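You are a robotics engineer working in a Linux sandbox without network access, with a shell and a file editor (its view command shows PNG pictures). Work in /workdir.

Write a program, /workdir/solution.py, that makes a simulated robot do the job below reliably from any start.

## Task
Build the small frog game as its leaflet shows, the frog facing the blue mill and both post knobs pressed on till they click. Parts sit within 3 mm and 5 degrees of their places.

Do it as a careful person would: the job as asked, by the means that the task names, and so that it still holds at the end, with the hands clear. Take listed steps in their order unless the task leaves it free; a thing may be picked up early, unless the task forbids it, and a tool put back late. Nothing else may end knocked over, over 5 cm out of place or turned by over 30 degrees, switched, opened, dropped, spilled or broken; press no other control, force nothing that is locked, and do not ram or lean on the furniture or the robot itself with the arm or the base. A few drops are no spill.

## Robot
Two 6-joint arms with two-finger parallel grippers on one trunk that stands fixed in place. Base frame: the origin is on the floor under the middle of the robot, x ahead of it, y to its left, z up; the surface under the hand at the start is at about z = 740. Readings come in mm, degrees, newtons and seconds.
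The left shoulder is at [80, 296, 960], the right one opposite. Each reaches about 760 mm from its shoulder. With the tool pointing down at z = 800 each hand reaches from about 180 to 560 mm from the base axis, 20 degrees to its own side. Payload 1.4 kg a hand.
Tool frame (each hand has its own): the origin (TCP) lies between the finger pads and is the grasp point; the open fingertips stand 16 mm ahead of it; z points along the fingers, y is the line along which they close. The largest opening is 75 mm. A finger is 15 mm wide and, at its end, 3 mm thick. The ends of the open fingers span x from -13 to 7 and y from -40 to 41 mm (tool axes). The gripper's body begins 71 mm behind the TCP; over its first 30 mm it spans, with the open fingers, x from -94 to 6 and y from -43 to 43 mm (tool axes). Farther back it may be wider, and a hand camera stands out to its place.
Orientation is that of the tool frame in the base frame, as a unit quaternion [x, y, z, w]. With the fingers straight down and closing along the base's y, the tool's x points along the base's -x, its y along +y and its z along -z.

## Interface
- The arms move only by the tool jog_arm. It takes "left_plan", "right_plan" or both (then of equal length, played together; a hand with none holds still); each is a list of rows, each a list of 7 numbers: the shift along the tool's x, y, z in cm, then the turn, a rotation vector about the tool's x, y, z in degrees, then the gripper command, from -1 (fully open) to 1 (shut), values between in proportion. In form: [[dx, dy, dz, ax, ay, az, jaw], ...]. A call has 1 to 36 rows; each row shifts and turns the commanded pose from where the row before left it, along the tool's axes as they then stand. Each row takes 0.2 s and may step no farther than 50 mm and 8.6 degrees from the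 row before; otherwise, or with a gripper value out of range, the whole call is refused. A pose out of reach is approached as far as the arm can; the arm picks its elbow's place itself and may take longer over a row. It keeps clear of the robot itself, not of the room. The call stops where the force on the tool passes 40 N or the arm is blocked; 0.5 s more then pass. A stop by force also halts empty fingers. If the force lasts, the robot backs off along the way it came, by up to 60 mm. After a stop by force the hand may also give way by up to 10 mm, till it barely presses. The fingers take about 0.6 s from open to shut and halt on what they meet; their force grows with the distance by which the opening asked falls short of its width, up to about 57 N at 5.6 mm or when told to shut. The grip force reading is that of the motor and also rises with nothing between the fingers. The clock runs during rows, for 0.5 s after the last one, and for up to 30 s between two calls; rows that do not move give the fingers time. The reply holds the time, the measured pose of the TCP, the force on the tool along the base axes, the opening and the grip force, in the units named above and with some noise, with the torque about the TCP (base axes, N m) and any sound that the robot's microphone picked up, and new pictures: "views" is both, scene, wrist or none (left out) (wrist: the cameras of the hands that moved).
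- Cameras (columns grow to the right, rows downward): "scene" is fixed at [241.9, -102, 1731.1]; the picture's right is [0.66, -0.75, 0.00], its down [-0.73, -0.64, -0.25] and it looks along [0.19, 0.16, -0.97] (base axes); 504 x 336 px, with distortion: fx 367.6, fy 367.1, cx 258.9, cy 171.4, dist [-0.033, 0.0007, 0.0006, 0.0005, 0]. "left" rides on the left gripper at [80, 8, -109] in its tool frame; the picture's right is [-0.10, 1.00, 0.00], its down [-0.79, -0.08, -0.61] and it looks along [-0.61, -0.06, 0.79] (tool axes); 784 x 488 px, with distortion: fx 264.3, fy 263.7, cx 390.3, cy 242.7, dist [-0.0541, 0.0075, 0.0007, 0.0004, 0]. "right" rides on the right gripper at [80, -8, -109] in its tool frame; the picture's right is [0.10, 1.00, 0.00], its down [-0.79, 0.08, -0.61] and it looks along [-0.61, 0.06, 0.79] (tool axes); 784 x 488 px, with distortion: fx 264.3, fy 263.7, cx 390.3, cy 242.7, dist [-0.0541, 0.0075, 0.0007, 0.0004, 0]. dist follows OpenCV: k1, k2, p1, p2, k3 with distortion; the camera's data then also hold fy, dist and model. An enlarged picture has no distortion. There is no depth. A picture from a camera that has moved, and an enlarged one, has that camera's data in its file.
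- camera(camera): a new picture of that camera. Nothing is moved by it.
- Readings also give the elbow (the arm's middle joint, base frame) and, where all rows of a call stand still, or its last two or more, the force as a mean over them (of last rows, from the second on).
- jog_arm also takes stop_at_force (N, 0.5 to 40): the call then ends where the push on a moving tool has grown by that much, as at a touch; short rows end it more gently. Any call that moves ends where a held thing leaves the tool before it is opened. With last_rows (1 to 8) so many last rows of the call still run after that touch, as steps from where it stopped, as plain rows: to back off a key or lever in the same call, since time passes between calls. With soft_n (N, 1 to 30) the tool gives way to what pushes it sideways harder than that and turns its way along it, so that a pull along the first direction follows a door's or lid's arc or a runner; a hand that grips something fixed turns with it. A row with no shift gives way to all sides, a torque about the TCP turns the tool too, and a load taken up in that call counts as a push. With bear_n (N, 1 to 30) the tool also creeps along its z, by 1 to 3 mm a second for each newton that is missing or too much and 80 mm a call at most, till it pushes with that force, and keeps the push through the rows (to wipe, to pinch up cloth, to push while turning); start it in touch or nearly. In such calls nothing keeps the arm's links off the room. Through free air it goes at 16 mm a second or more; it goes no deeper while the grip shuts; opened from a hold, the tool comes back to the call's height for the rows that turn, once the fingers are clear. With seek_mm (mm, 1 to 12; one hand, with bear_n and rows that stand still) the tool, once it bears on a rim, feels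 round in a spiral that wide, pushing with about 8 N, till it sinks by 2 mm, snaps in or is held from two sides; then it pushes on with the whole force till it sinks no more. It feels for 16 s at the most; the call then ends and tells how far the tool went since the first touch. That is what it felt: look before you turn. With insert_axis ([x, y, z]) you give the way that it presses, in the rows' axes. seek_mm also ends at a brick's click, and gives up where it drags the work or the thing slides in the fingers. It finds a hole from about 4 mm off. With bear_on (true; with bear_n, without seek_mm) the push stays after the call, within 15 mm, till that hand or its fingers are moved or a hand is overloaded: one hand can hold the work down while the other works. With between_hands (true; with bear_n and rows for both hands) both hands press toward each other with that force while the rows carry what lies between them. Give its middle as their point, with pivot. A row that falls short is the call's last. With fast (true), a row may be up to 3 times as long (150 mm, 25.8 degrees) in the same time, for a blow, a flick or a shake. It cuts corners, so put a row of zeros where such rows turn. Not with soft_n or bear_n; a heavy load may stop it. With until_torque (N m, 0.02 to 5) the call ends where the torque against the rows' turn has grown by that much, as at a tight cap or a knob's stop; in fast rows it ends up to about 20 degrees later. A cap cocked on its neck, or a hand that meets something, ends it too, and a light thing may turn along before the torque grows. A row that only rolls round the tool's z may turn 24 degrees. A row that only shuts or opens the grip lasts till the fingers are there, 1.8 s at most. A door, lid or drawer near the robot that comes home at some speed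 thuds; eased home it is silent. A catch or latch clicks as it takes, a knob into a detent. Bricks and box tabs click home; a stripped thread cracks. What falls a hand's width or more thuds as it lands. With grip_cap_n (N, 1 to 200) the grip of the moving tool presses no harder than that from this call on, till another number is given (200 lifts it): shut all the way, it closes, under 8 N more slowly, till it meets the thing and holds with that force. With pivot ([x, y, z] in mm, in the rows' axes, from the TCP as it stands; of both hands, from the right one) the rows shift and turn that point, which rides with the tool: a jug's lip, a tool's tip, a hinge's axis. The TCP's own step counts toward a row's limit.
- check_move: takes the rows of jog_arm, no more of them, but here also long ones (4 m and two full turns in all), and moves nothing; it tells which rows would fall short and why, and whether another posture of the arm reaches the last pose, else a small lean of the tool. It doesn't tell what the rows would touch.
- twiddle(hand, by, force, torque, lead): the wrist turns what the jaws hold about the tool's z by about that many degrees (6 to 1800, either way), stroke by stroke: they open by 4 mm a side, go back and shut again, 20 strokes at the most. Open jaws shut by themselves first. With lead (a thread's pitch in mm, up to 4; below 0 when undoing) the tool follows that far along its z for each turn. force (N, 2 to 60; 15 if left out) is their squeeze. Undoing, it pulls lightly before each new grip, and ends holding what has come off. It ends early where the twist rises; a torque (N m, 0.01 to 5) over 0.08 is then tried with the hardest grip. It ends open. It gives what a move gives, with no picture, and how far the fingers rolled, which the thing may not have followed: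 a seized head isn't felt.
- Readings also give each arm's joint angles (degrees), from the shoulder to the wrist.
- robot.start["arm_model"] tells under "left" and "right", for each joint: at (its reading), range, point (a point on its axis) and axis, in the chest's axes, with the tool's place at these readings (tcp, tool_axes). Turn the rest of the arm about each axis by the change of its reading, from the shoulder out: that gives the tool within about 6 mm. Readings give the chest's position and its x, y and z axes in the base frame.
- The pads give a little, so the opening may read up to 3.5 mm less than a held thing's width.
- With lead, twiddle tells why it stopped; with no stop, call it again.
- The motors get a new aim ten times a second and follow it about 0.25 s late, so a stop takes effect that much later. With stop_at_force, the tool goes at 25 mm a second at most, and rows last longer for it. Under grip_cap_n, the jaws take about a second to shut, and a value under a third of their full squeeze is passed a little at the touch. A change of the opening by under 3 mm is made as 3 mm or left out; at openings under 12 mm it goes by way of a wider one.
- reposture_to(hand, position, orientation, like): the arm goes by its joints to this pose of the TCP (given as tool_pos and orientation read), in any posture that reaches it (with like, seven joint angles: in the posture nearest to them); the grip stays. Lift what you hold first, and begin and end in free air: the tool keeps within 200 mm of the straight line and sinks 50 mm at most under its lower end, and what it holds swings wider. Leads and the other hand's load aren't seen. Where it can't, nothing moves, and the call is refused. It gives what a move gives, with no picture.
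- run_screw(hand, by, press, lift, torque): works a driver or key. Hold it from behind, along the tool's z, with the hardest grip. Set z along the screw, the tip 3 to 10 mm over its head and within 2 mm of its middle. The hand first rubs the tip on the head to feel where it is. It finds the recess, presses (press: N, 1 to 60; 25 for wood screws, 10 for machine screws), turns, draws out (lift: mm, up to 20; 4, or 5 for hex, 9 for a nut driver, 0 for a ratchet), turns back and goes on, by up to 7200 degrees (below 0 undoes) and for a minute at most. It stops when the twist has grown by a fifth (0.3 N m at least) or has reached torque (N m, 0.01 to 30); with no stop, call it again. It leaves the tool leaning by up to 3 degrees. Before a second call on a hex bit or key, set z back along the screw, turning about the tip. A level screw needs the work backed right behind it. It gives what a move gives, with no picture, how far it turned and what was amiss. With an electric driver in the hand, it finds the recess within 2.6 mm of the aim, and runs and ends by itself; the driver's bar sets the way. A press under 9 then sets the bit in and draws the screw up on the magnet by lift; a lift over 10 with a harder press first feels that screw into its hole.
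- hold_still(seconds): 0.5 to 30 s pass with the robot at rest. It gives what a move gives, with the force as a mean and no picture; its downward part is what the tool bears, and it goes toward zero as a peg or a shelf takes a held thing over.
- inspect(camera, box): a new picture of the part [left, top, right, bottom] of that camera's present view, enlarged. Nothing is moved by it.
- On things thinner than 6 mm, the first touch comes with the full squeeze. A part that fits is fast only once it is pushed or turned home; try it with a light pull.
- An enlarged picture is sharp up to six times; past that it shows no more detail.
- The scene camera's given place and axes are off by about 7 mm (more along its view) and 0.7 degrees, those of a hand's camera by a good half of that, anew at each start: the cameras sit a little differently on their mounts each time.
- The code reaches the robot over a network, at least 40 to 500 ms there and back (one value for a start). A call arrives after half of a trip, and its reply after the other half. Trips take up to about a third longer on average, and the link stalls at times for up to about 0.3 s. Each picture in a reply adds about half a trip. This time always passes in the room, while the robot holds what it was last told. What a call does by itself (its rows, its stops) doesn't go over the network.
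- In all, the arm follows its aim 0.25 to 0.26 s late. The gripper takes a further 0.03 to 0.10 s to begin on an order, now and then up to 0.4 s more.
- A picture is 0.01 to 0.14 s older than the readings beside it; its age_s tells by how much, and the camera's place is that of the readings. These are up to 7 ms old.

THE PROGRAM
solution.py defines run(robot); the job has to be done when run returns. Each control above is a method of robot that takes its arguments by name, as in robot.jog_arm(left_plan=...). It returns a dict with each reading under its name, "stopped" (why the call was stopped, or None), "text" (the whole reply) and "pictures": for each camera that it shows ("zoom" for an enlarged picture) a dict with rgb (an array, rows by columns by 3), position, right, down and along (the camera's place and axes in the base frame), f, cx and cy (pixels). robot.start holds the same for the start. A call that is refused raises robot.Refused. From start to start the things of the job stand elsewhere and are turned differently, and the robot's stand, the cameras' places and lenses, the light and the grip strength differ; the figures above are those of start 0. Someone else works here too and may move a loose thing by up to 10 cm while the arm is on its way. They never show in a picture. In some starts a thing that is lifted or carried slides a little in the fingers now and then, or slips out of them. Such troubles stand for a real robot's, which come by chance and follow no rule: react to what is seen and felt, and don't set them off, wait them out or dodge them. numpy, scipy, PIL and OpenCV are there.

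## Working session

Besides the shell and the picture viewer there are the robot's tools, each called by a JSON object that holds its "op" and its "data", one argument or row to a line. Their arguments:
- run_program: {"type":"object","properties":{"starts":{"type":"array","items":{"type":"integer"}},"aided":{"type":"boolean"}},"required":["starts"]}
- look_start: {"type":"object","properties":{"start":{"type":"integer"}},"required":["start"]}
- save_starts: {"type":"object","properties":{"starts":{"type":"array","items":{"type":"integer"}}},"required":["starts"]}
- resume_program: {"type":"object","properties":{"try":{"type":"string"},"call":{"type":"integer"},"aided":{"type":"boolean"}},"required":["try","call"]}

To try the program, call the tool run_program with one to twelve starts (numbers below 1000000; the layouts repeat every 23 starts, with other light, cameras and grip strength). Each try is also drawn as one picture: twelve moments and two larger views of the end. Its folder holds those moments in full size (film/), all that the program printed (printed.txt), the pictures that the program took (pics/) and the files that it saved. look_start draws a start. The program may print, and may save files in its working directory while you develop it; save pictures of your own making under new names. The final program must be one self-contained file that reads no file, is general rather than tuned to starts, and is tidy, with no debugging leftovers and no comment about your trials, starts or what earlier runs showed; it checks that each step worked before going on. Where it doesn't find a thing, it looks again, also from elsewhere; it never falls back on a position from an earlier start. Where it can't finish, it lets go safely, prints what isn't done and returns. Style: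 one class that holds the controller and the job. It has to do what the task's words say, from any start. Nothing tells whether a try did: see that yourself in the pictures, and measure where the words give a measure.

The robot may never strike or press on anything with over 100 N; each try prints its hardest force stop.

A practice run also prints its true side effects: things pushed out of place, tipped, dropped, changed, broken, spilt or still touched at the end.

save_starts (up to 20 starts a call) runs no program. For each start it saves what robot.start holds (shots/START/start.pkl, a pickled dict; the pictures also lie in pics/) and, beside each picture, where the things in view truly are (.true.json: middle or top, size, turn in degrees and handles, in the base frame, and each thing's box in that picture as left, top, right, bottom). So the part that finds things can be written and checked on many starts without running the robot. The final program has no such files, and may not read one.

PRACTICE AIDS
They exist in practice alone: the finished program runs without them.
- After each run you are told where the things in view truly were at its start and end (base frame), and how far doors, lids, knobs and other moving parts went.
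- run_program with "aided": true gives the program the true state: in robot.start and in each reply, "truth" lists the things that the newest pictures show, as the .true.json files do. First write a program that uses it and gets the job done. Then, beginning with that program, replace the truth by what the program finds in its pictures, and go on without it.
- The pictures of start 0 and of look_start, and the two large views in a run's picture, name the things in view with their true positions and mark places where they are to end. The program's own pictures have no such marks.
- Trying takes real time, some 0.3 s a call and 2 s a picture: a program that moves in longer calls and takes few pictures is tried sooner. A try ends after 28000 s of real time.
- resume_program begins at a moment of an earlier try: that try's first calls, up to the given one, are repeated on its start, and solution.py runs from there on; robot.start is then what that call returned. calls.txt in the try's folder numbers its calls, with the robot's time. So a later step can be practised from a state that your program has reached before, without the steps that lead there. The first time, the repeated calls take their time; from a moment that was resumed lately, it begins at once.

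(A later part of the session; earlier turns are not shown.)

```bash
cd /workdir && cat src/d_vision.py src/f_find.py
```

```text
# ---------------------------------------------------------------- pictures

WOBBLE = 2.0        # mm by which views from different postures disagree
ROUGH = 0.2         # mm by which a model's edges may be off
SHADE = np.float32(1 / 64)      # the unit in which a view keeps its colours


def project(view, points):
    """Pixels of points that are given in the camera's frame."""
    xy = points[..., :2] / np.maximum(points[..., 2:], 1.0)
    if view.dist is not None:
        k1, k2, p1, p2 = view.dist[:4]
        x, y = xy[..., :1], xy[..., 1:]
        r2 = np.minimum(x * x + y * y, 5)
        xy = xy * (1 + k1 * r2 + k2 * r2 * r2) + np.concatenate(
            [2 * p1 * x * y + p2 * (r2 + 2 * x * x), p1 * (r2 + 2 * y * y) + 2 * p2 * x * y], -1)
    return xy * view.focal + view.centre


def rays_of(view, pixels):
    """Directions, in the camera's frame, that the pixels look along."""
    pixels = np.asarray(pixels, float)
    rays = np.concatenate([(pixels - view.centre) / view.focal, np.ones_like(pixels[..., :1])], -1)
    for _ in range(8):
        rays[..., :2] += (pixels - project(view, rays)) / view.focal
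    return unit(rays)


def within(view, pixels, margin=0):
    return ((pixels >= margin) & (pixels <= view.size - 1 - margin)).all(-1)


def sample(image, pixels):
    """The image's values at an array (n, m, 2) of pixels."""
    return cv2.remap(image, pixels.astype(np.float32), None, cv2.INTER_LINEAR, borderMode=cv2.BORDER_REPLICATE)


def ramp(value, low, high):
    return np.clip((value - low) / (high - low), 0, 1)


def likeness(rgb):
    """How well each colour of the kit fits each of these values, from 0 to 1, along a new last axis."""
    r, g, b = np.moveaxis(np.log(rgb + 5), -1, 0)
    warm, cold, light = r - g, b - g, rgb.max(-1)
    shining_red = ramp(warm, 0.12, 0.22) * ramp(cold + 0.25 * warm, -0.05, 0.02) * ramp(light, 80, 120)
    pale = 0.07 * ramp(light, 120, 170)
    return np.stack([
        ramp(warm, -0.04, -0.16) * ramp(cold, 0.08, -0.04),
        np.maximum(ramp(warm, 0.42, 0.58) * ramp(cold + 0.6 * warm, -0.28, -0.12), shining_red),
        ramp(cold, -0.56, -0.78) * ramp(warm, 0.7, 0.52) * ramp(warm - 0.5 * cold, 0.05, 0.25),
        ramp(cold, 0.12, 0.25) * ramp(warm, -0.04, -0.15),
        ramp(warm, 0.16, 0.11) * ramp(warm + pale, -0.08, -0.03) * ramp(cold, -0.5, -0.38) * ramp(cold - pale, -0.03, -0.1) * ramp(light, 35, 65),
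        ramp(warm, 0.1, 0.17) * ramp(warm, 0.5, 0.4) * ramp(cold, -0.72, -0.6) * ramp(cold, -0.12, -0.24),
        ramp(cold, -0.22, -0.12) * ramp(cold, 0.25, 0.15) * ramp(np.abs(warm), 0.2, 0.1) * ramp(light, 130, 90),
        np.full_like(warm, 0.5)], -1)


def make_view(picture, balance=np.ones(3)):
    """The picture with its colours balanced. What is too bright to have a colour is taken for cream."""
    rgb = picture["rgb"].astype(np.float32) * np.float32(balance)
    glare = (ramp(picture["rgb"].max(-1), 235.0, 252.0) * ramp(picture["rgb"].min(-1), 170.0, 200.0))[..., None]
    rgb = np.float32(rgb + glare * (rgb[..., 1:2] * (1.03, 1.0, 0.82) - rgb))
    axes = np.c_[picture["right"], picture["down"], picture["along"]]
    return Record(rgb=np.uint16(cv2.GaussianBlur(rgb, (0, 0), 0.6) / SHADE), size=np.array(rgb.shape[1::-1]),
                  focal=np.array([picture["f"], picture.get("fy", picture["f"])]),
                  centre=np.array([picture["cx"], picture["cy"]]), dist=picture.get("dist"), wobble=WOBBLE,
                  camera=pose(picture["position"], Rotation.from_matrix(axes).as_matrix()))


def tied(view, seen, at):
    """The view, with its camera moved so that what it shows at the pose seen comes to lie at the other pose."""
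    return Record(**{**vars(view), "camera": at @ inverse(seen) @ view.camera, "wobble": 0.4})


def visible_outline(view, model, at, others, count):
    """About so many outline points of the model, which lies at that pose in the camera's frame."""
    eye = inverse(at)[:3, 3]
    pixel = max(norm(eye - model.middle) - model.radius / 2, 40) / view.focal[0]
    line = outline(model, eye, max(2 * pixel, 16 * model.radius / count))
    line.points, line.across = carry(at, line.points), line.across @ at[:3, :3].T
    keep = (line.points[:, 2] > 25) & within(view, project(view, line.points), 3)
    for other, other_at in others:
        back = inverse(other_at)
        keep[keep] = ~hidden(other, back[:3, 3], carry(back, line.points[keep]))
    return Record(**{key: value[keep] for key, value in vars(line).items()})


def find_edges(view, line, reach, inward):
    """For each outline point, the three best edges of the picture across it, within reach pixels.

    inward is what an edge counts that has the model's colour on both sides, or a dull colour for cream in the shade.
    """
    pixels = project(view, line.points)
    along = project(view, line.points + 0.05 * unit(np.cross(line.points, line.across))) - pixels
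    normals = unit(along[:, ::-1] * (1, -1))
    normals *= np.sign((normals * (project(view, line.points + 0.05 * line.across) - pixels)).sum(1))[:, None]
    stride = max(0.5, reach / 16)
    side = int(np.ceil(2.0 / stride))
    steps = np.arange(-int(reach / stride) - side - 1, int(reach / stride) + side + 2) * stride
    track = pixels[:, None] + steps[None, :, None] * normals[:, None]
    profile = sum(sample(view.rgb, track + k * unit(along)[:, None]) * SHADE for k in (-1, 0, 1)) / 3
    slope = ndimage.gaussian_filter1d(profile, max(0.7, 0.6 / stride), axis=1, order=1, mode="nearest")
    slope = np.sqrt((slope ** 2).sum(2) + 2 * slope.var(2) * 3)[:, side:-side]
    inner, outer = profile[:, :-2 * side], profile[:, 2 * side:]
    contrast = np.log(outer + 12) - np.log(inner + 12)
    strength = np.sqrt((contrast ** 2).mean(2) + 3 * contrast.var(2))
    rows = np.arange(len(pixels))
    like_in = likeness(inner)
    like_in[..., CREAM] = np.maximum(like_in[..., CREAM], inward * (1 - like_in[..., :CREAM].max(-1)))
    like_in, like_out = like_in[rows, :, line.colour], likeness(outer)[rows, :, line.colour]
    kind = line.kind[:, None]
    fits = np.where(kind == 1, like_in * (1 - (1 - inward) * like_out), np.where(
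        kind == 2, like_in * (contrast.mean(2) < 0), inward * np.minimum(like_in, like_out)))
    weight = (strength ** 2 / (strength ** 2 + 0.12 ** 2) * (0.1 * inward + fits))[:, 1:-1]
    before, here, after = slope[:, :-2], slope[:, 1:-1], slope[:, 2:]
    weight *= (here > before) & (here >= after) & (here > 0.25 * ndimage.maximum_filter1d(here, 2 * side + 1, axis=1))
    places = steps[side + 1:-side - 1] + stride * np.clip(0.5 * (after - before) / (2 * here - before - after + 1e-6), -0.5, 0.5)
    best = np.argsort(-weight, 1)[:, :3]
    return Record(pixels=pixels, normals=normals, places=np.take_along_axis(places, best, 1),
                  weights=np.take_along_axis(weight, best, 1))


def match_edges(view, points, edges, origin, swell, spread):
    """Misses (pixels), weights and the misses' slopes with respect to a shift and turn about the origin."""
    pixels = project(view, points)
    misses = edges.places - (((pixels - edges.pixels) * edges.normals).sum(1) + swell)[:, None]
    weights = edges.weights / (1 + (misses / spread) ** 2) ** 2
    pick = np.arange(len(points)), weights.argmax(1)
    slopes = np.stack([((project(view, points + 0.01 * axis) - pixels) * edges.normals).sum(1) * 100 for axis in (X, Y, Z)], 1)
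    return misses[pick], weights[pick], np.c_[slopes, np.radians(np.cross(points - origin, slopes))]


def fit(model, start, sights, slack, doubt=(30.0, 20.0), count=500, by_last=False):
    """Refines the model's pose on the edges in the sights, each (view, camera's pose, other models and poses).

    slack is how far (mm) the start may be off; doubt is how firmly it is kept (mm and degrees, or a
    6 x 6 information matrix). The model may be a little too stout or slim, and each of several cameras a little
    out of place; by_last takes the last one's place for exact. The result tells how well the outline matched.
    """
    size = 7 + 3 * len(sights)
    exact = [(by_last or len(sights) == 1) and norm(camera[:3, 3] - sights[-1][1][:3, 3]) < 0.5 for _, camera, _ in sights]
    prior = np.diag(np.r_[np.ones(6), ROUGH, np.repeat(np.where(exact, 1e-3, [view.wobble for view, _, _ in sights]), 3)] ** -2.0)
    prior[:6, :6] = np.diag(np.repeat(doubt, 3) ** -2.0) if np.ndim(doubt) == 1 else doubt
    middle = pose(model.middle)
    at, swell, nudges = start @ middle, 0.0, np.zeros((len(sights), 3))
    finest = min(norm(at[:3, 3] - camera[:3, 3]) / view.focal[0] for view, camera, _ in sights)
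    rounds = [slack * 0.45 ** k for k in range(8) if slack * 0.45 ** k > 3 * finest] + [3 * finest]
    for reach in rounds:
        found = []
        for k, (view, camera, others) in enumerate(sights):
            back = inverse(camera)
            here = back @ pose(nudges[k]) @ at
            line = visible_outline(view, model, here @ inverse(middle), [(m, back @ p) for m, p in others],
                                   count if reach == rounds[-1] else count // 2)
            if len(line.points) > 3:
                scale = view.focal[0] / norm(here[:3, 3])
                edges = find_edges(view, line, max(3.0, reach * scale), 0.4 - 0.35 * ramp(reach, 1.0, 3.0))
                found.append((k, view, back, carry(inverse(here), line.points), edges, scale, line.kind > 0))
        if not found:
            return Record(pose=start, score=0.0, share=0.0, points=0)
        for narrow in (0.6, 0.45, 0.3, 0.22):
            information, pull, matched, total = np.zeros((size, size)), np.zeros(size), 0.0, 0
            for k, view, back, points, edges, scale, contour in found:
                here, spread = back @ pose(nudges[k]) @ at, max(3.0, reach * scale) * narrow
                misses, weights, slopes = match_edges(view, carry(here, points), edges, here[:3, 3], swell * scale * contour, spread)
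                slopes = (slopes.reshape(-1, 2, 3) @ back[:3, :3]).reshape(-1, 6)
                slopes = np.c_[slopes, scale * contour, np.kron(np.eye(len(sights))[k], slopes[:, :3])]
                trust = weights / (spread ** 2 + (ROUGH * scale) ** 2) * min(0.5, 40 / len(points))
                information += slopes.T @ (slopes * trust[:, None])
                pull += slopes.T @ (misses * trust)
                matched += np.minimum(2.5 * weights, 1)[contour].sum()
                total += contour.sum()
            step = np.linalg.solve(information + prior, pull + prior @ np.r_[offset(at, start @ middle), -swell, -nudges.ravel()])
            at, swell, nudges = moved(at, step[:6]), swell + step[6], nudges + step[7:].reshape(-1, 3)
    return Record(pose=at @ inverse(middle), score=matched, share=matched / max(total, 1), points=total)


def best_fit(model, starts, *how):
    """The fit, from one of the starts, that matches the most edges."""
    return max((fit(model, start, *how) for start in starts), key=lambda result: result.score)


def hopped(result, about, steps, model, *how):
    """The result, fitted anew from these steps (shifts and turns in the frame about) to either side, for as long as that pays."""
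    hops = about @ moved(np.eye(4), np.vstack([steps, np.negative(steps)])) @ inverse(about)
    for _ in range(4):
        before, result = result, unless_beaten(result, 1.08, model, hops @ result.pose if result.share < 0.8 else [], *how)
        if result is before:
            break
    return result


def unless_beaten(result, by, model, starts, *how):
    """The result, or else a fit from one of the starts that is so many times as good."""
    best = max([result] + [fit(model, start, *how) for start in starts], key=lambda other: other.score * other.share)
    return best if best.score * best.share > by * result.score * result.share else result
# ---------------------------------------------------------------- finding things

TURNS = Rotation.random(12000, random_state=0).as_matrix()


def sheet(view, model, at, grow=0):
    """A mask of the pixels that the model covers; it lies at that pose in the camera's frame."""
    mask = np.zeros(view.rgb.shape[:2], np.uint8)
    for piece in model.pieces:
        points = carry(at, piece.points)
        if points[:, 2].max() > 20:
            pixels = np.clip(project(view, points), -4000, 4000)
            cv2.fillConvexPoly(mask, cv2.convexHull(np.int32(np.round(pixels))), 1)
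    return cv2.dilate(mask, np.ones((2 * grow + 1,) * 2, np.uint8))


def grey_balance(view, tool):
    """Gains for the three colours that make the grey fingers look grey, wood look like wood and the scene of middling brightness."""
    mask = sheet(view, shape(fingers(WIDEST, FINGER[:3])), inverse(view.camera) @ tool)
    grey = np.median(view.rgb[cv2.erode(mask, np.ones((25, 25), np.uint8)) > 0] * SHADE + 2, 0)
    gains = grey[1] / grey * np.clip(95 / np.median(view.rgb[:200, :, 1] * SHADE), 0.7, 2.2)
    levels = np.log(view.rgb * SHADE * gains + 5)
    casts = levels - levels[..., 1:2] - (0.17, 0, -0.22)
    wood = (np.abs(casts) < 0.1).all(-1)
    return gains * np.exp(-0.8 * np.median(casts[wood], 0)) if wood.mean() > 0.08 else gains


def uncovered(view, covers):
    """A mask of the pixels that neither the hand nor one of these models, each with its pose, covers."""
    mask = view.free.copy()
    for model, at in covers:
        mask[sheet(view, model, inverse(view.camera) @ at, 2) > 0] = 0
    return mask


def table_grid(cell):
    """Points over the part of the table that the arms can reach, as an array (x, y, 3)."""
    return np.stack(np.meshgrid(np.arange(140, 780, cell), np.arange(-540, 540, cell), [TABLE], indexing="ij"), -1)[:, :, 0]


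def reach_to(points):
    """How far the points lie from the nearer shoulder, seen from above."""
    return np.min([norm((points - at)[..., :2]) for at in SHOULDER.values()], 0)


def votes(views, maps, masks, points):
    """The mean of the views' maps at the points, and by how many views each point is seen."""
    total, count = 0.0, 0.0
    for view, values, mask in zip(views, maps, masks):
        inside = carry(inverse(view.camera), points)
        pixels = project(view, inside)
        seen = within(view, pixels, 2) & (inside[..., 2] > 0.45 * norm(inside)) & (norm(inside) < 620)
        seen = seen * sample(mask, pixels)
        total, count = total + seen * sample(values, pixels), count + seen
    return total / np.maximum(count, 1e-6), count


def colour_map(view, colour, scale=1.0):
    """Where the view, of so many pixels to the mm, shows the colour. Cream has to be lighter than what lies round it, holes darker."""
    values = np.ascontiguousarray(likeness(view.rgb * SHADE)[..., colour])
    light = view.rgb[..., 1] * SHADE + 5
    if colour == CREAM:
        return values * ramp(light / cv2.morphologyEx(light, cv2.MORPH_OPEN, np.ones((int(22 * scale) * 2 + 1,) * 2)), 1.2, 1.55)
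    if colour == DARK:
        return ramp(light / cv2.morphologyEx(light, cv2.MORPH_CLOSE, np.ones((19, 19))), 0.75, 0.4)
    return values


def standing_poses(model, views, covers, count):
    """Upright poses on the table at which the model's level slices, each (colour, z), best match the views."""
    cell = 4.0
    grid = table_grid(cell)
    side = np.arange(-int(model.radius / cell) - 4, int(model.radius / cell) + 5) * cell
    patch = np.stack(np.meshgrid(side, side, [0.0], indexing="ij"), -1)[:, :, 0]
    masks = [uncovered(view, covers) for view in views]
    scores, yaws = 0.0, np.arange(0, 360 // len(model.same), 3)
    for colour, z in model.slices:
        mean, seen = votes(views, [colour_map(view, colour) for view in views], masks, grid + z * Z)
        if colour == DARK:
            depth = norm(patch[:, :, None, :2] - model.holes).min(-1) - 4
        else:
            depth = depth_in([p for p in model.pieces if p.colour == colour], patch + z * Z)
        inside, beside = ramp(depth, 2, -2), (depth > 5) & (depth < 17)
        stamp = np.float32(inside / inside.sum() - beside / beside.sum())
        middle = (len(side) - 1) / 2
        scores = scores + np.array([
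            cv2.filter2D(np.float32((mean - 0.2) * np.minimum(seen / min(len(views), 2), 1)), -1,
                         cv2.warpAffine(stamp, cv2.getRotationMatrix2D((middle, middle), float(yaw), 1), stamp.shape),
                         borderType=cv2.BORDER_CONSTANT) for yaw in yaws])
    peaks = np.argwhere(scores == ndimage.maximum_filter(scores, (9, 7, 7), mode="wrap"))
    peaks = peaks[np.argsort(-scores[tuple(peaks.T)])[:count]]
    return [pose(grid[i, j], turn(yaws[k] * Z)) for k, i, j in peaks]


def colour_spots(views, colour, covers, floor, region):
    """Points a little above the floor's height, in the region of the table's grid, at which the views agree on the colour.

    Each comes with its strength.
    """
    grid = table_grid(4.0) + floor * Z
    maps, masks = [colour_map(view, colour) for view in views], [uncovered(view, covers) for view in views]
    heights, scores = (6, 15, 26, 38), []
    for z in heights:
        mean, seen = votes(views, maps, masks, grid + z * Z)
        scores.append(ndimage.gaussian_filter(mean * ramp(seen, 0.9, 2) * seen / (seen + 0.5), 1.2) * region(grid))
    best = np.max(scores, 0)
    spots = []
    for i, j in sorted(np.argwhere((best == ndimage.maximum_filter(best, 5)) & (best > 0.2)), key=lambda p: -best[tuple(p)]):
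        point = grid[i, j] + heights[np.argmax([score[i, j] for score in scores])] * Z
        if all(norm(point - other) > 34 for other, _ in spots):
            spots.append((point, best[i, j]))
    return spots


def blob_at(sight, colour, point, radius, covers):
    """The patch of the colour that the sight shows within the radius of the point, and which pixels are open to view."""
    view, camera, others = sight
    inside = carry(inverse(camera), point)
    scale = view.focal[0] * norm(inside) / inside[2] ** 2
    middle = np.int32(project(view, inside)).tolist()
    near, far = (cv2.circle(np.zeros(view.rgb.shape[:2], np.uint8), middle, int(r * scale), 1, -1) for r in (radius / 4, radius))
    coarse = np.stack(np.meshgrid(*[np.arange(3.5, size, 8) for size in view.size]), -1)
    points = carry(camera, rays_of(view, coarse.reshape(-1, 2)) * (norm(inside) - 12))
    behind = np.any([hidden(model, carry(inverse(at), camera[:3, 3]), carry(inverse(at), points)) for model, at in others], 0)
    open_ = uncovered(view, covers) & (1 - cv2.resize(np.uint8(behind).reshape(coarse.shape[:2]), view.size.tolist()))
    mask = np.uint8(cv2.GaussianBlur(colour_map(view, colour, scale), (0, 0), 0.4 * scale) > 0.45) & far & open_
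    _, labels = cv2.connectedComponents(cv2.dilate(mask, np.ones((int(3 * scale) + 1,) * 2)))
    touching = np.bincount(labels[(near & mask) > 0], minlength=2)
    mask &= np.isin(labels, np.flatnonzero(touching > max(0.15 * touching.max(), 12 * scale ** 2)))
    return Record(view=view, camera=camera, mask=mask, open=open_, scale=scale)


def tangent_planes(blob):
    """Planes through the camera that touch the blob where it is open to view: unit normals and offsets."""
    pixels = cv2.convexHull(cv2.findNonZero(blob.mask))[:, 0]
    rays = rays_of(blob.view, pixels) @ blob.camera[:3, :3].T
    middle = unit(rays.mean(0))
    first = unit(np.cross(middle, blob.camera[:3, 1]))
    ways = ring(1, 16) @ [first, np.cross(middle, first)]
    spans = (rays @ ways.T) / (rays @ middle)[:, None]
    free = cv2.erode(blob.open, np.ones((11, 11)), borderValue=0)[tuple(pixels[spans.argmax(0)].T[::-1])] > 0
    normals = unit(ways - spans.max(0)[:, None] * middle)[free]
    return normals, normals @ blob.camera[:3, 3]


def poses_within(model, blobs, near, turns, count):
    """The poses, among these turns, in which the model best fills the blobs."""
    planes = [tangent_planes(blob) for blob in blobs]
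    normals, offsets = (np.concatenate(column) for column in zip(*planes))
    if len(normals) < 5:
        return []
    slopes = np.c_[normals, block_diag(*[normal for normal, _ in planes])]
    coloured = np.vstack([piece.points for piece in model.pieces if piece.colour == model.colour_of])
    size, corners = slopes.shape[1], np.float32(coloured[ConvexHull(coloured).vertices] - model.middle)
    prior = np.diag(np.r_[[0.004] * 3, [WOBBLE ** -2] * (size - 3)])
    wanted = offsets - normals @ near - np.stack([(np.float32(normal @ turns) @ corners.T).max(1) for normal in normals], 1)
    weights = np.ones_like(wanted)
    for _ in range(3):
        shifts = np.linalg.solve((weights @ (slopes[:, :, None] * slopes[:, None]).reshape(-1, size * size)).reshape(-1, size, size)
                                 + prior, ((weights * wanted) @ slopes)[..., None])[..., 0]
        misses = wanted - shifts @ slopes.T
        weights = 1 / (1 + (misses / 2) ** 2)
    costs = np.log1p((misses / 1.5) ** 2).mean(1)
    best = np.argsort(costs)[:600]
    poses, costs, shifts = pose(near + shifts[best, :3], turns[best]) @ pose(-model.middle), costs[best], shifts[best]
    for k, blob in enumerate(blobs, 1):
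        outside = cv2.distanceTransform(blob.open - blob.mask, cv2.DIST_L2, 3) / blob.scale
        points = carry(inverse(blob.camera) @ pose(shifts[:, 3 * k:3 * k + 3]) @ poses, model.skin[::len(model.skin) // 250 + 1])
        costs = costs + 3 * np.log1p(sample(outside, project(blob.view, points)) ** 2).mean(1) / len(blobs)
    chosen = []
    for k in np.argsort(costs):
        if len(chosen) < count and all(apart(poses[k], poses[j] @ model.same)[1].min() > 22 for j in chosen):
            chosen.append(k)
    return list(poses[chosen])


def overlap(model, at, blob):
    """How well the model, at that pose, covers the blob and no more, from 0 to 1."""
    drawn = sheet(blob.view, model, inverse(blob.camera) @ at) & blob.open
    return (drawn & blob.mask).sum() / max((drawn | blob.mask).sum(), 1)


def recognise(model, point, blobs, sights, things):
    """The model's best fit to the blobs at the point, in any attitude; its merit tells how good that is.

    It should neither sink into the table nor float over it and the things.
    """
    def judged(start):
        result = fit(model, start, sights, 6, count=300)
        skin = carry(result.pose, model.skin)
        height = skin[:, 2].min() - TABLE
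        afloat = min([height] + [distance_to(thing.model, carry(inverse(thing.pose), skin)).min() for thing in things])
        cover = np.mean([overlap(model, result.pose, blob) for blob in blobs])
        result.merit = result.share * (0.3 + cover) / (1 + max(-height - 6, afloat - 6, 0) / 8)
        return result

    level = np.array([turn(yaw * Z) @ turn(rest) for yaw in range(0, 360, 6) for rest, _ in model.rests])
    resting = poses_within(model, blobs, point, level, 3) + [pose(point - model.middle)]
    starts = poses_within(model, blobs, point, TURNS, 5) + resting + [settled(model, at, 30) for at in resting]
    best = max(map(judged, starts), key=lambda result: result.merit)
    return max([best] + [judged(best.pose @ twin) for twin in model.twins], key=lambda result: result.merit)


def shifted_to_match(view, model, at, reach):
    """The pose swung about the camera, by up to reach pixels, so that its outline best parts its colours from the rest."""
    line = visible_outline(view, model, inverse(view.camera) @ at, view.hand, 300)
    keep = (line.kind == 1) & (line.colour != PLAIN)
    if keep.sum() < 5:
        return at
    pixels, colours = project(view, line.points[keep]), line.colour[keep]
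    normals = unit(project(view, line.points[keep] + 0.05 * line.across[keep]) - pixels)
    shifts = np.array(list(itertools.product(np.linspace(-reach, reach, 31), repeat=2)))
    inner, outer = (np.clip(pixels + shifts[:, None] + k * max(1, reach / 30) * normals, 0, view.size - 1).astype(int) for k in (-1.5, 2.5))
    like = likeness(view.rgb * SHADE)
    gains = (like[inner[..., 1], inner[..., 0], colours] - like[outer[..., 1], outer[..., 0], colours]).sum(1)
    before, after = rays_of(view, pixels.mean(0) + [(0, 0), shifts[gains.argmax()]])
    return view.camera @ spin(np.degrees(np.cross(before, after))) @ inverse(view.camera) @ at


def levelled(at):
    """The nearest pose that stands upright on the table."""
    return pose((*at[:2, 3], TABLE), turn(heading(at) * Z))


def settled(model, at, reach=5):
    """The pose, set on the table if the model is within reach of it."""
    height = carry(at, model.corners)[:, 2].min() - TABLE
    return raised(at, -height) if height < reach else at


def right_way_up(kind, at):
    """The pose of a part, turned over if it is a plain bar or board that seems to be upside down."""
    return at @ pose(2 * KIT[kind].middle) @ spin(180 * X) if kind in ("back board", "rail") and at[2, 2] < -0.5 else at


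def in_place(kind, at, place):
    """Whether a part seen at that pose is so near the place that it has to be in its seat. The mill may be turned about its axle."""
    model = KIT[kind]
    lean = np.degrees(norm(at[:3, 0] - place[:3, 0] if kind == "mill" else at[:3, 2] - place[:3, 2]))
    turned = at[:3, 0] @ place[:3, 0] < 0.9
    return norm((carry(at, model.middle) - carry(place, model.middle)) / (6, 6, 4.2)) < 1 and lean < 6 and not turned


def gap_between(thing, other):
    return distance_to(other.model, carry(inverse(other.pose) @ thing.pose, thing.model.skin)).min()


def bare_table(views, things):
    """A mask, over the table's grid, of the wood on which nothing unknown stands: between the things and, well within its edges, beside them."""
    grid = table_grid(4.0)
    covers = [(thing.model, thing.pose) for thing in things]
    maps = (ramp(colour_map(view, WOOD), 0, 0.3) for view in views)
    shares, seen = votes(views, maps, [uncovered(view, covers) for view in views], grid)
    feet = np.vstack([carry(thing.pose, thing.model.corners) for thing in things])[:, :2]
    beyond = np.maximum(feet.min(0) - grid[..., :2], grid[..., :2] - feet.max(0)).max(-1)
    wood = ndimage.median_filter(np.where(seen < 0.5, beyond < 12, shares), 7) > 0.2
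    inland = ndimage.distance_transform_edt(wood & (wood[(beyond < 0).any(1)].mean(0) > 0.6)) * 4
    return wood & (beyond < 0) | (inland > 25 + beyond / 3) & (beyond < 130) & (grid[..., 0] < feet[:, 0].max())


def footprints(things):
    """A mask, over the table's grid, of where the things stand."""
    grid = table_grid(4.0)
    mask = np.zeros(grid.shape[:2], np.uint8)
    for thing in things:
        for piece in thing.model.pieces:
            cells = (carry(thing.pose, piece.points) - grid[0, 0])[:, 1::-1] / 4
            cv2.fillConvexPoly(mask, cv2.convexHull(np.int32(np.round(cells))), 1)
    return mask > 0
```

```bash
cd /workdir && cat src/h_map.py src/k_job.py src/c_kit.py
```

```text
    # ------------------------------------------------------------ the map of the table

    def loose(self, *kinds):
        """The parts, of these kinds or of any, that are not in their places."""
        return [thing for thing in self.things if thing.kind in (kinds or ORDER) and thing.seat is None]

    def missing(self):
        """The kinds of the parts that are not on the map, each as often as it is lacking."""
        return [kind for k, kind in enumerate(ORDER) if ORDER[:k + 1].count(kind) > sum(t.kind == kind for t in self.things)]

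    def lose(self, thing, how):
        """Takes a part off the map, to be looked for round its last place."""
        self.things, self.lost_at = self.others(thing), carry(thing.pose, thing.model.middle)
        for arm in self.arms.values():
            arm.held = None if arm.held is thing else arm.held
        raise Trouble("the %s %s" % (thing.kind, how))

    def find_standing(self, model, views):
        """The pose in which the views show a large thing standing on the table, or None."""
        sights = [self.sight(view) for view in views]
        starts = standing_poses(model, views, [(self.base.model, self.base.pose)], 3)
        best = max((fit(model, start, sights, 10, count=300) for start in starts), key=lambda result: result.share * result.score)
        return levelled(best.pose) if best.share > 0.28 else None

    def find_boards(self, views):
        """Finds the boards' holder and what stands in each of its slots."""
        holder = self.find_standing(BOARDS, views)
        if holder is not None:
            boards = [self.add(kind, holder @ slot) for kind, slot in SLOTS]
            self.add("board holder", holder)
            for board in boards:
                sights = [self.sight(view, board) for view in views]
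                results = [fit(board.model, board.pose @ half, sights, 4, (2, 1), 300) for half in HALF_TURN]
                board.pose = max(results, key=lambda result: result.score).pose

    def find_slotted(self, views):
        """Maps the missing boards that stand in their slots."""
        for holder, (kind, slot) in itertools.product([thing for thing in self.things if thing.kind == "board holder"], SLOTS):
            at = holder.pose @ slot
            if kind in self.missing() and all(apart(at, board.pose)[0] > 25 for board in self.loose(kind)):
                starts = [at @ pose((x, y, 0)) @ half for x in range(-28, 29, 14) for y in (-10, -5, 0, 5, 10) for half in HALF_TURN]
                result = best_fit(KIT[kind], starts, [self.sight(view) for view in views], 6, (6, 3), 200)
                print("slotted", kind, round(result.share, 2), result.points, offset(at, result.pose))  # DEV
                if result.share > 0.35:
                    self.add(kind, result.pose)

    def spots_of(self, kinds, views):
        """Where the views show the colours of these parts, on the table or on the base: the likeliest places first."""
        def over_base(points):
            return (np.abs(carry(inverse(self.base.pose), points)[..., :2]) < self.base.model.high[:2]).all(-1)

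        spots = []
        for colour in sorted({KIT[kind].colour_of for kind in kinds}):
            covers = [(t.model, t.pose) for t in self.things if t.model.colour_of == colour or t.model.high[2] > 60]
            alike = [(shape([p]), t.pose) for t in self.things for p in t.model.pieces if p.colour == colour or t is self.base and p.colour == WOOD]
            found = colour_spots(views, colour, covers, 0, lambda points: ~over_base(points))
            found += [(point, 0.6 * strength) for point, strength in colour_spots(views, colour, alike, DECK, over_base)]
            found = [(point, strength * ramp(reach_to(point), 725, 620) * ramp(norm(point - self.base.pose[:3, 3]), 620, 380))
                     for point, strength in found]
            found.sort(key=lambda spot: -spot[1])
            wanted = sum(KIT[kind].colour_of == colour for kind in kinds)
            spots += [Record(colour=colour, point=point, rank=k - wanted, views=[]) for k, (point, strength) in enumerate(found) if strength > 0.12]
        seats = [(KIT[kind].colour_of, carry(self.base.pose @ KIT[kind].seats[k], KIT[kind].middle)) for kind in set(kinds) for k in self.free_seats(kind)]
        return spots + [Record(colour=colour, point=point, rank=-1, views=[]) for colour, point in seats if norm(point - self.lost_at) < 30]

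    def find_parts(self, views):
        """Looks closely at the spots where the views may show the missing parts, and maps those that it recognises."""
        spots = self.spots_of(self.missing(), views)
        for ranks in (range(-9, 0), range(0, 2), range(2, 5)):
            sizes = {KIT[kind].colour_of: max(44, 1.1 * KIT[kind].radius) for kind in sorted(self.missing(), key=lambda kind: KIT[kind].radius)}
            batch = [spot for spot in spots if spot.rank in ranks and spot.colour in sizes]
            if not batch:
                continue
            for arm, quality in self.tour(np.array([spot.point for spot in batch]), 2):
                for spot in itertools.compress(batch, quality > 0.15):
                    spot.views.append(self.zoom(arm, spot.point, sizes[spot.colour] + 4))
            results = []
            for spot in batch:
                sights = [self.sight(view) for view in spot.views[-3:]]
                covers = [(t.model, t.pose) for t in self.things if t.model.colour_of == spot.colour]
                blobs = [blob for blob in (blob_at(sight, spot.colour, spot.point, sizes[spot.colour], covers) for sight in sights) if blob.mask.any()]
                kinds = [kind for kind in dict.fromkeys(ORDER) if KIT[kind].colour_of == spot.colour and KIT[kind].radius < sizes[spot.colour]]
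                if blobs:
                    results.append(max(((recognise(KIT[kind], spot.point, blobs, sights, self.things), kind) for kind in kinds), key=lambda pair: pair[0].merit))
            for result, kind in sorted(results, key=lambda pair: -pair[0].merit):
                middle = carry(result.pose, KIT[kind].middle)
                print("spot", kind, round(result.merit, 2), middle.round())  # DEV
                if kind in self.missing() and result.merit > (0.4 - 0.03 * self.setbacks if kind == "knob" else 0.22) and all(
                        norm(middle - carry(t.pose, t.model.middle)) > 15 for t in self.things if t.kind == kind):
                    self.claim_seat(self.add(kind, settled(KIT[kind], right_way_up(kind, result.pose))))

    def claim_seat(self, thing):
        """Counts a part that was found in one of its places as seated; a knob has to have clicked there."""
        for k in self.free_seats(thing.kind):
            for at in self.base.pose @ thing.model.seats[k] @ thing.model.same:
                if in_place(thing.kind, thing.pose, at) and (thing.kind != "knob" or k in self.pressed):
                    thing.pose, thing.seat = at, k
                    return

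    def take_stock(self, views):
        """Maps the holders and all parts, and the bare table between them."""
        self.find_boards(views)
        for kind in ("rail", "peg holder"):
            at = self.find_standing(KIT[kind], views)
            if at is not None:
                self.add(kind, at)
        self.find_parts(views)
        self.bare = bare_table(views, self.things)

    def search(self, near):
        """Looks anew for the missing parts: round the point, then all over the table."""
        grid = table_grid(45).reshape(-1, 3)
        grid = grid[(grid[:, 0] > 180) & (grid[:, 0] < 700) & (np.abs(grid[:, 1]) < 450)]
        for points, most in ((grid[norm(grid[:, :2] - near[:2]) < 150], 4), (grid, 9)):
            views = [self.see(arm) for arm, _ in self.tour(points, 3, most=most)]
            self.check_map(views)
            self.find_slotted(views)
            self.find_parts(views)
            if not self.missing():
                return

    def check_map(self, views):
        """Follows the base and the holders if they have been moved, and forgets the parts that are no longer in their places."""
        if not any(self.base_in(view) is not None for view in sorted(views, key=self.base_shows, reverse=True)[:3]):
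            return
        for thing in list(self.things):
            sights = [self.sight(view, thing) for view in views]
            if thing is self.base or thing.seat is not None or thing.kind == "board holder" or any(arm.held is thing for arm in self.arms.values()):
                continue
            result = fit(thing.model, thing.pose, sights, 5, (3, 3), 300)
            if result.points > 60 and result.share < 0.2:
                self.things = self.others(thing)
                at = self.find_standing(thing.model, views) if hasattr(thing.model, "slices") else None
                if at is not None:
                    self.add(thing.kind, at)

    def base_shows(self, view):
        """How many points of the base's outline the view should show."""
        return len(visible_outline(view, self.base.model, inverse(view.camera) @ self.base.pose, view.hand, 200).points)

    def base_in(self, view):
        """The base's pose as this view has it, or None. The map follows it if it has been moved."""
        at = self.find_base(view)
        if at is not None and max(np.array(apart(self.base.pose, levelled(at))) / (MOVED, 3)) > 1:
            print("base moved", offset(self.base.pose, at))  # DEV
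            self.move_base(levelled(at))
        return at
    # ------------------------------------------------------------ the job

    def to_do(self):
        """The kinds of the parts that are not yet in their places, in the leaflet's order."""
        seated = [thing.kind for thing in self.things if thing.seat is not None]
        return [kind for k, kind in enumerate(ORDER) if ORDER[:k + 1].count(kind) > seated.count(kind)]

    def put(self, thing, aside=False, coming=()):
        """Takes the held part to its seat, or else to the table."""
        move = self.plan(thing, aside, coming)
        if move is None:
            raise Trouble("there is nowhere to put the %s" % thing.kind)
        if move.seat is None:
            self.set_down(move)
        else:
            self.seat(move)

    def fetch(self, things, aside=False, coming=()):
        """Takes the easiest of these parts and puts it where it has to go next."""
        moves = [move for move in (self.plan(thing, aside, coming) for thing in things) if move]
        if not moves:
            if self.setbacks % 3 == 1:
                self.lose(things[self.setbacks % len(things)], "cannot be got at as it seems to lie")
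            raise Trouble("no hand can get at the %s" % things[0].kind)
        move = min(moves, key=lambda move: move.cost)
        self.pick(move)
        self.put(move.thing, aside, coming)

    def step(self):
        """Does the next thing that the job needs."""
        kind = self.to_do()[0]
        held = [arm.held for arm in self.arms.values() if arm.held]
        if held:
            self.put(held[0], held[0].kind != kind or self.setbacks > (2 if "board" in kind else 1))
        elif self.missing():
            self.search(self.lost_at)
            if self.missing():
                raise Trouble("not found: " + ", ".join(self.missing()))
        elif self.setbacks % 4 == 3 or not self.make_room(kind):
            self.fetch(self.loose(kind))

    def make_room(self, kind):
        """Moves a part or the base, if this kind needs that or would shut in a later part. Tells whether it did."""
        length, in_the_way = self.pull_for(set(self.to_do()) if "board" in kind else {kind})
        if in_the_way:
            small = [thing for thing in in_the_way if thing.model.radius < 50]
            self.fetch(small or in_the_way, True, [Record(model=self.base.model, pose=pose(-(length + 8) * X) @ self.base.pose)])
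        elif length:
            self.pull_base(length)
        else:
            thing = self.blocking(kind) or self.shut_in(kind)
            if thing is None:
                return False
            self.fetch([thing], True)
        return True

    def back_off(self):
        """Takes each hand that is close to something straight back or up, whichever gives it more room."""
        for arm in self.arms.values():
            tool = self.tool(arm)
            if self.room_on(arm, arm.joints[None])[0] < 8 or arm.adrift:
                goals = np.array([raised(tool, 25), raised(tool, 10)] + ([] if arm.held else [tool @ BACK, raised(tool @ BACK, 15)]))
                joints = self.joints(arm, goals)
                good = leeway(arm.name, joints) > -1
                if good.any():
                    halves = self.joints(arm, between(tool, goals[good], 0.4))
                    self.glide(arm, [goals[good][(self.room_on(arm, joints[good]) + 2 * self.room_on(arm, halves)).argmax()]])

    def attempt(self, action, *arguments):
        """Does something that may fail; tells whether it worked."""
        try:
            action(*arguments)
            return True
        except (Trouble, self.robot.Refused, ValueError) as trouble:
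            print("Setback:", trouble)
            self.setbacks += 1
            return False

    def finish(self):
        """Puts down what a hand still holds and takes the hands clear."""
        for arm in self.arms.values():
            for _ in range(3):
                if arm.held:
                    self.attempt(self.back_off)
                    self.attempt(self.put, arm.held, True)
        for arm in self.arms.values():
            if not self.attempt(self.park, arm):
                self.attempt(self.back_off)
                self.attempt(self.park, arm)

    def build(self):
        """Builds the game, step by step, and looks it over; after a setback it tries again, in other ways."""
        mapped = any(self.attempt(lambda: self.take_stock(self.survey())) for _ in range(3))
        self.setbacks, checked = 0, False
        for _ in range(100):
            left = len(self.to_do())
            if checked or not mapped or self.setbacks > 11:
                break
            if self.setbacks:
                self.attempt(self.back_off)
            if not left:
                checked = self.attempt(self.verify, [thing for thing in self.things if thing.seat is not None])
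            elif self.attempt(self.step) and len(self.to_do()) < left:
                self.setbacks = 0
        self.finish()
        print("Not done: " + ", ".join(self.to_do()) if self.to_do() else "The game is built.")
# ---------------------------------------------------------------- the kit
# A model stands on z = 0. The base's x runs along its width and its tall posts are at +y.

TABLE, DECK, RAIL = 740.0, 44.0, 134.0
HALF_TURN = [np.eye(4), spin(180 * Z)]
PEG_HOLES = [(0, 5, 15.2), (0, 75, 11.2)] + [(x, y, 9.2) for x in (-17, 17) for y in (-98, -53)]
ROUND_HOLES = ((0, -50), (-58, 30), (58, 30))
SLOTS = [(kind, pose((0, y, 10))) for kind, y in (("side board", -38), ("side board", 0), ("back board", 38))]


def peg(x, half, top):
    return convex([(x + a * w, b * w, z) for a in (-1, 1) for b in (-1, 1)
                   for w, z in ((half - 1.9, 0), (half, 2), (half, top))], YELLOW)


def board_shape(top, colour, fillet):
    """A board with a bevelled foot; its top edge runs through these corners."""
    half = top[-1][0]
    faces = [(x, y, z) for x, z in top + [(half, 2.5), (-half, 2.5)] for y in (-4, 4)]
    return shape([convex(faces + [(x, y, 0) for x in (-half, half) for y in (-1.8, 1.8)], colour, fillet)], spacing=5)


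def slot_wall(middle, side, gap, width, top):
    """Section of one wall of a slot in the base, with its lead-in at the top."""
    return [(middle + side * a, z) for a, z in
            ((gap, DECK), (gap + width, DECK), (gap + width, top), (gap + 2, top), (gap, top - 3))]


def base_shape():
    pieces = [block((-110, 110), (-95, 95), (30, DECK), GREEN, 0.2), block((-110, 110), (-87, 95), (0, 30), RED, 0.5),
              block((-102, 102), (-95, -87), (0, 14), RED, 0.5)]
    rims = [rim(square(0, 30, 15.1), DECK, GREEN)] + [rim(ring(15.1, 24) + hole, DECK, GREEN) for hole in ROUND_HOLES]
    for s in (-1, 1):
        pieces += [block((s * 88, s * 110), (-95, -73), (DECK, DECK + 30), RED, 0.8),
                   block((s * 88, s * 110), (73, 95), (DECK, RAIL), RED, 0.8),
                   lathe([(4, RAIL), (4, 154), (1.5, 157)], 2, (s * 99, 84), WOOD, 16)]
        for t in (-1, 1):
            pieces += [prism(slot_wall(s * 99, t, 4.5, 5, DECK + 30), 1, (-73, -65), RED),
                       prism(slot_wall(s * 99, t, 4.5, 5, DECK + 30), 1, (65, 73), RED),
                       prism(slot_wall(84, t, 4.5, 5, DECK + 86), 0, (s * 80, s * 88), RED),
                       prism(slot_wall(-50, t, 3, 5, DECK + 29), 0, (s * 19, s * 23), YELLOW)]
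        rims += [rim(square(s * x, -50, 9.1), DECK, GREEN) for x in (41, 75)]
    return shape(pieces, rims)


def frog_shape():
    body = lathe([(14, 11.5), (20, 17), (21.3, 24), (20.7, 31), (17.7, 36.5), (11, 40.6), (3, 42.5)], 2, (0, 0.2), YELLOW, 24)
    pieces = [peg(0, 7, 16), convex(body.points * (1, 1.05, 1), YELLOW),
              block((-15.9, 15.9), (-32.9, -9), (20.3, 24.6), YELLOW, 1.4),
              block((-15.9, 15.9), (0, 25.9), (-2.6, 2.6), YELLOW, 1.4, pose((0, -32, 44.9), turn(-19 * X))),
              block((-12.9, 12.9), (-23.7, -12), (25.2, 38.2), PLAIN, 1.5)]
    for s in (-1, 1):
        pieces += [oval((s * 19, 8, 19.1), (6.5, 14.9, 9.2), YELLOW), oval((s * 16, -20, 15.1), (4.9, 7.9, 4), YELLOW),
                   oval((s * 10, -16, 46.7), (5.3, 5.3, 5.3), YELLOW)]
    return shape(pieces, spacing=3)


def mill_shape():
    return shape([lathe([(2.2, -27), (2.5, -26.7), (2.5, 26.7), (2.2, 27)], 0, (0, 12.7), PLAIN, 12)]
                 + [block((-17.5, 17.5), (-17, 17), (-1, 1), BLUE, 0.2, pose(12.7 * Z, turn(a * X))) for a in (45, -45)], spacing=3)


def bridge_shape():
    return shape([block((-23, 23), (-6, 6), (31.5, 40), YELLOW, 2)] + [peg(x, 4, 11.4) for x in (-17, 17)]
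                 + [block((x - 6, x + 6), (-6, 6), (11.4, 31.5), YELLOW, 0.6) for x in (-17, 17)], spacing=3)


def sun_shape():
    return shape([peg(0, 5, 11.4), block((-9, 9), (-6, 6), (11.4, 15.5), YELLOW, 0.8),
                  lathe([(18.7, -5.1), (20, -3.9), (20, 3.9), (18.7, 5.1)], 1, (0, 32.9), YELLOW, 24)], spacing=3)


def knob_shape():
    return shape([lathe([(10.7, 0), (10.7, 12)], 2, (0, 0), CREAM, 24),
                  lathe([(10.5, 12), (11.5, 15.6), (8.2, 23.1), (2, 26)], 2, (0, 0), CREAM, 24)], spacing=3)


def rail_shape():
    return shape([block((-112, 112), (-12, 12), (0, 13), GREEN, 0.2)],
                 [rim(outline, 13, GREEN) for outline in (square(0, 0, 11), ring(4.6, 16) + (99, 0), ring(4.6, 16) - (99, 0))], 5)


def board_holder_shape():
    return shape([block((-75, 75), (-52.5, 52.5), (0, 10), WOOD, 0.8)]
                 + [block((x - 7.7, x + 7.7), (y + s * 5, y + s * 11.5), (10, 28), WOOD, 0.5)
                    for x in (-45.3, 45.3) for y in (-38, 0, 38) for s in (-1, 1)], spacing=10)


def peg_holder_shape():
    return shape([block((-30, 30), (-115, 95), (0, 24), WOOD, 0.2), block((-30, 30), (95, 115), (0, 11), WOOD, 0.2)],
                 [rim(square(*hole), 24, WOOD) for hole in PEG_HOLES], 10)


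def described(model, colour, same=(np.eye(4),), twins=(), plays=(0 * Z,), hub=None, touchy=(), **more):
    """The model with its main colour, the turns that leave it looking the same or (about the hub) nearly so, and what else is known of it."""
    hub = pose(model.middle if hub is None else hub)
    twins, plays = ([hub @ spin(vector) @ inverse(hub) for vector in turns] for turns in (twins, plays))
    vars(model).update(colour_of=colour, same=np.array(same), twins=twins, plays=plays, touchy=list(touchy), **more)
    return model


# slices: level cuts, each (colour, z), by which it is searched for.
# seats: the part's poses on the base. plays: turns that it may have there. lift: how far above its seat it first meets the base.
# pinches: where it may be gripped, each (middle, closing axis, width, what that grip costs). touchy: more, which have to be square.
# rests: turns from upright in which it may be put on the table, each with a cost.
UPRIGHT = 0 * Z
KIT = {
    "base": described(base_shape(), GREEN, slices=((GREEN, DECK - 3), (RED, DECK + 15), (RED, DECK + 65))),
    "board holder": described(board_holder_shape(), WOOD, HALF_TURN),
    "peg holder": described(peg_holder_shape(), WOOD, slices=((DARK, 24),), holes=np.array(PEG_HOLES)[:, :2]),
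    "frog": described(
        frog_shape(), YELLOW, seats=[pose((0, 30, DECK - 11))], lift=11,
        rests=[(UPRIGHT, 1), (31 * X, 2), (-157 * X, 2)] + [((6, s * 36, 0), 1.5) for s in (1, -1)] + [(s * 111 * Y, 2) for s in (1, -1)],
        pinches=[((0, -15, 37), X, 38.5, 0), ((0, -4, 38), X, 38.5, 0.4), ((0, 8, 20), X, 51.2, 1), ((0, -5.2, 23), Y, 55, 2),
                 ((0, 0, 21.2), Z, 42.5, 2)]),
    "mill": described(
        mill_shape(), BLUE, [half @ pose(12.7 * Z) @ spin(a * X) @ pose(-12.7 * Z) for half in HALF_TURN for a in (0, 90, 180, 270)],
        seats=[pose((0, -50, DECK + 22.5 - 12.7))], plays=(0 * X, 45 * X), lift=9, rests=[(UPRIGHT, 0)],
        pinches=[((0, 0, 12.7), X, 54, 0), ((0, 8.5, 21.2), turn(45 * X) @ Z, 2, 0.8)], touchy=[((0, 0, 24), Y, 25.4, 0.8)]),
    "bridge": described(
        bridge_shape(), YELLOW, HALF_TURN, seats=[pose((x, -50, DECK - 11.4)) for x in (58, -58)], lift=11.4,
        rests=[(UPRIGHT, 2.5), (90 * X, 0), (180 * X, 0.7), (90 * Y, 1.5)], twins=(180 * X, 90 * Y, -90 * Y),
        pinches=[((0, 0, 35), Y, 12, 0), ((16, 0, 30), Y, 12, 0.3), ((0, 0, 30), X, 46, 0.2), ((0, 3, 30), X, 46, 0.5),
                 ((17, 0, 19), X, 12, 0.8), ((0, 0, 35.7), Z, 8.5, 0.8), ((17, 0, 20), Z, 40, 2)]),
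    "side board": described(
        board_shape([(-72, 30), (42, 70), (72, 70)], RED, 0.2), RED,
        seats=[pose((x, 0, DECK), turn(90 * Z)) for x in (99, -99)], lift=30, rests=[(UPRIGHT, 1)], glancing=9,
        pinches=[((x, 0, min(45 + 0.35 * x, 58)), Y, 8, abs(x - 10) / 60) for x in (-45, -25, -5, 15, 35, 55)]),
    "back board": described(
        board_shape([(-87, 89), (87, 89)], CREAM, 0.5), CREAM, HALF_TURN,
        seats=[pose((0, 84, DECK))], lift=90, rests=[(UPRIGHT, 1.5)],
        pinches=[((x, 0, 78), Y, 8, abs(x) / 60) for x in (0, 25, 45, 60, 72)]),
    "rail": described(
        rail_shape(), GREEN, HALF_TURN, slices=((GREEN, 10),), seats=[pose((0, 84, RAIL))], lift=23, rests=[(UPRIGHT, 0)],
        pinches=[((x, 0, 8), Y, 24, abs(x) / 45) for x in (0, 25, 50, 75)]),
    "knob": described(
        knob_shape(), CREAM, [spin(a * Z) for a in range(0, 360, 20)], seats=[pose((x, 84, RAIL + 13)) for x in (99, -99)], lift=10,
        rests=[(UPRIGHT, 0), (90 * X, 9)], pinches=[((0, 0, 14), X, 22.3, 0)]),
    "sun": described(
        sun_shape(), YELLOW, HALF_TURN, seats=[pose((0, 84, RAIL + 13 - 11.4))], lift=11.4,
        rests=[(UPRIGHT, 2), (92 * X, 0.3)], twins=[a * Y for a in range(30, 360, 30)], hub=(0, 0, 32.9),
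        pinches=[((0, 0, 37), Y, 10.2, 0), ((0, 0, 6), X, 10, 1.5), ((0, 0, 26.4), Z, 52.9, 2)]
        + [((0, 0, 32.9), turn(a * Y) @ X, 40, 0.3 + abs(a) / 50) for a in range(0, 46, 15)]),
}
BOARDS = described(together([(KIT[kind], slot) for kind, slot in SLOTS]), RED, slices=((RED, 36), (RED, 60), (CREAM, 92)))
ORDER = ("frog", "mill", "bridge", "bridge", "side board", "side board", "back board", "rail", "knob", "knob", "sun")


@functools.lru_cache(None)
def assembly(seated):
    """The base with these parts on it, each (kind, number of its seat)."""
    return together([(KIT["base"], np.eye(4))] + [(KIT[kind], KIT[kind].seats[k]) for kind, k in seated])


# ---------------------------------------------------------------- the gripper, in the tool's frame

WIDEST = 75.1
SPARE = (15, 12, 9)             # mm by which the fingers open beyond a part's width; in a tight seat, less
PADS = pose((0, 0, 10))         # where the fingertips press
EYE = np.array([80, 0, -109])   # about where the camera sits
BACK = pose((0, 0, -28))        # from a grip to where the hand starts its approach
FINGER = ((15.5, (-5, 5.5), (0, 2.3)), (-12, (-26, 6.5), (0, 7)), (-52, (-70, 6.5), (4, 23.5)), (-68, (-94, 6.5), (5, 24)))


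def fingers(gap, sections=FINGER):
    return [piece for s in (-1, 1) for piece in loft([(z, xs, s * (gap / 2 + np.array(ys))) for z, xs, ys in sections], DARK)]


@functools.lru_cache(None)
def gripper(gap):
    """What the gripper hides from its camera."""
    return shape(fingers(gap) + [block((-100, 14), (-62, 62), (-66, -170), DARK)])


@functools.lru_cache(None)
def hand_balls(gap):
    """Points on the fingers and balls round the rest of the hand, as rows of x, y, z and radius."""
    near, far = skin_of(fingers(gap, FINGER[:2]), 4.5), skin_of(fingers(gap, FINGER[1:]), 9)
    body = [(x, y, -85, 18) for x in np.linspace(-80, -8, 5) for y in np.linspace(-30, 30, 4)]
    body += [(-44, 0, z, 36) for z in (-115, -140)] + [(-44, 0, -175, 50)]
    body += [(x, 0, -122, 12) for x in (0, 20, 40, 60)] + [(84, y, -113, 15) for y in (-7, 7)]
    return np.vstack([np.c_[near, np.zeros(len(near))], np.c_[far, np.ones(len(far))], body])


def hand_at(tools, gap, load=None):
    """The balls of the hand, and the points of its load, at these tool poses."""
    balls = hand_balls(round(gap))
    if load is not None:
        balls = np.vstack([balls, np.c_[load, np.zeros(len(load))]])
    points = carry(tools, balls[:, :3])
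    return np.concatenate([points, np.broadcast_to(balls[:, 3:], points.shape[:-1] + (1,))], -1)


def opening_for(width, spare=SPARE[0]):
    return min(width + spare, WIDEST)


def hand_clears(model, tools, gap):
    """The room between the hand and the model at each tool pose, given in the model's frame."""
    balls = hand_at(tools, gap)
    return (distance_to(model, balls[..., :3]) - balls[..., 3]).min(-1)


def joined(*tables):
    """Tables of equal columns, one after the other."""
    return Record(**{key: np.concatenate([vars(table)[key] for table in tables]) for key in vars(tables[0])})


def rows_of(table, which):
    return Record(**{key: column[which] for key, column in vars(table).items()})


@functools.lru_cache(None)
def grips_of(kind, askew=False):
    """The grips of a part: tool poses in its frame, of those that look the same one each, with widths and costs.

    Grips that are askew do not meet the part's faces squarely; they serve to fetch it from a tight place.
    """
    model, tables = KIT[kind], []
    twists = [(a, 0, b) for a in (-26, -13, 0, 13, 26) for b in (-36, -24, -12, 0, 12, 24, 36) if a or b] if askew else [0 * Z]
    for middle, axis, width, cost in model.pinches + ([] if askew else model.touchy):
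        poses, costs = [], []
        for angle, flip, (depth, more) in itertools.product(range(0, 360, 8), (1, -1), ((12.5, 0.9), (9, 0.3), (4, 0))):
            along = turn(angle * axis) @ unit(np.cross(axis, np.cross(axis, Y if axis is Z else Z)))
            tool = pose(middle - depth * along, np.c_[np.cross(flip * axis, along), flip * axis, along])
            if not poses or np.abs((model.same @ tool)[:, None] - poses).max((2, 3)).min() > 0.01:
                if hand_clears(model, tool, width + 3) > 0.3:
                    poses.append(tool)
                    costs.append((cost + more, depth))
        costs, depths = np.transpose(costs)
        for twist in twists:
            about = pose(depths[:, None] * Z)
            tools = poses @ about @ spin(twist) @ inverse(about)
            wide = min(width + norm(twist) // 12 * 6, WIDEST - 9)
            good = np.minimum(hand_clears(model, tools, opening_for(wide)), hand_clears(model, tools @ BACK, opening_for(wide))) > 3
            alike = {key: np.array([value] * len(tools)) for key, value in dict(width=wide, square=not askew, middle=middle, axis=axis).items()}
            tables.append(rows_of(Record(pose=tools, depth=depths, cost=costs + norm(twist) / 12, **alike), good))
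    return joined(*tables)


def squared(at, grip):
    """How a part, at that pose in the tool's frame, lies once the fingers have shut on it with that grip."""
    axis, middle = at[:3, :3] @ grip.axis, carry(at, grip.middle)
    swing = unit(np.cross(axis, np.sign(axis[1]) * Y)) * np.degrees(np.arccos(min(abs(axis[1]), 1)))
    return pose(middle * (1, 0, 1)) @ spin(swing) @ pose(-middle) @ at
```

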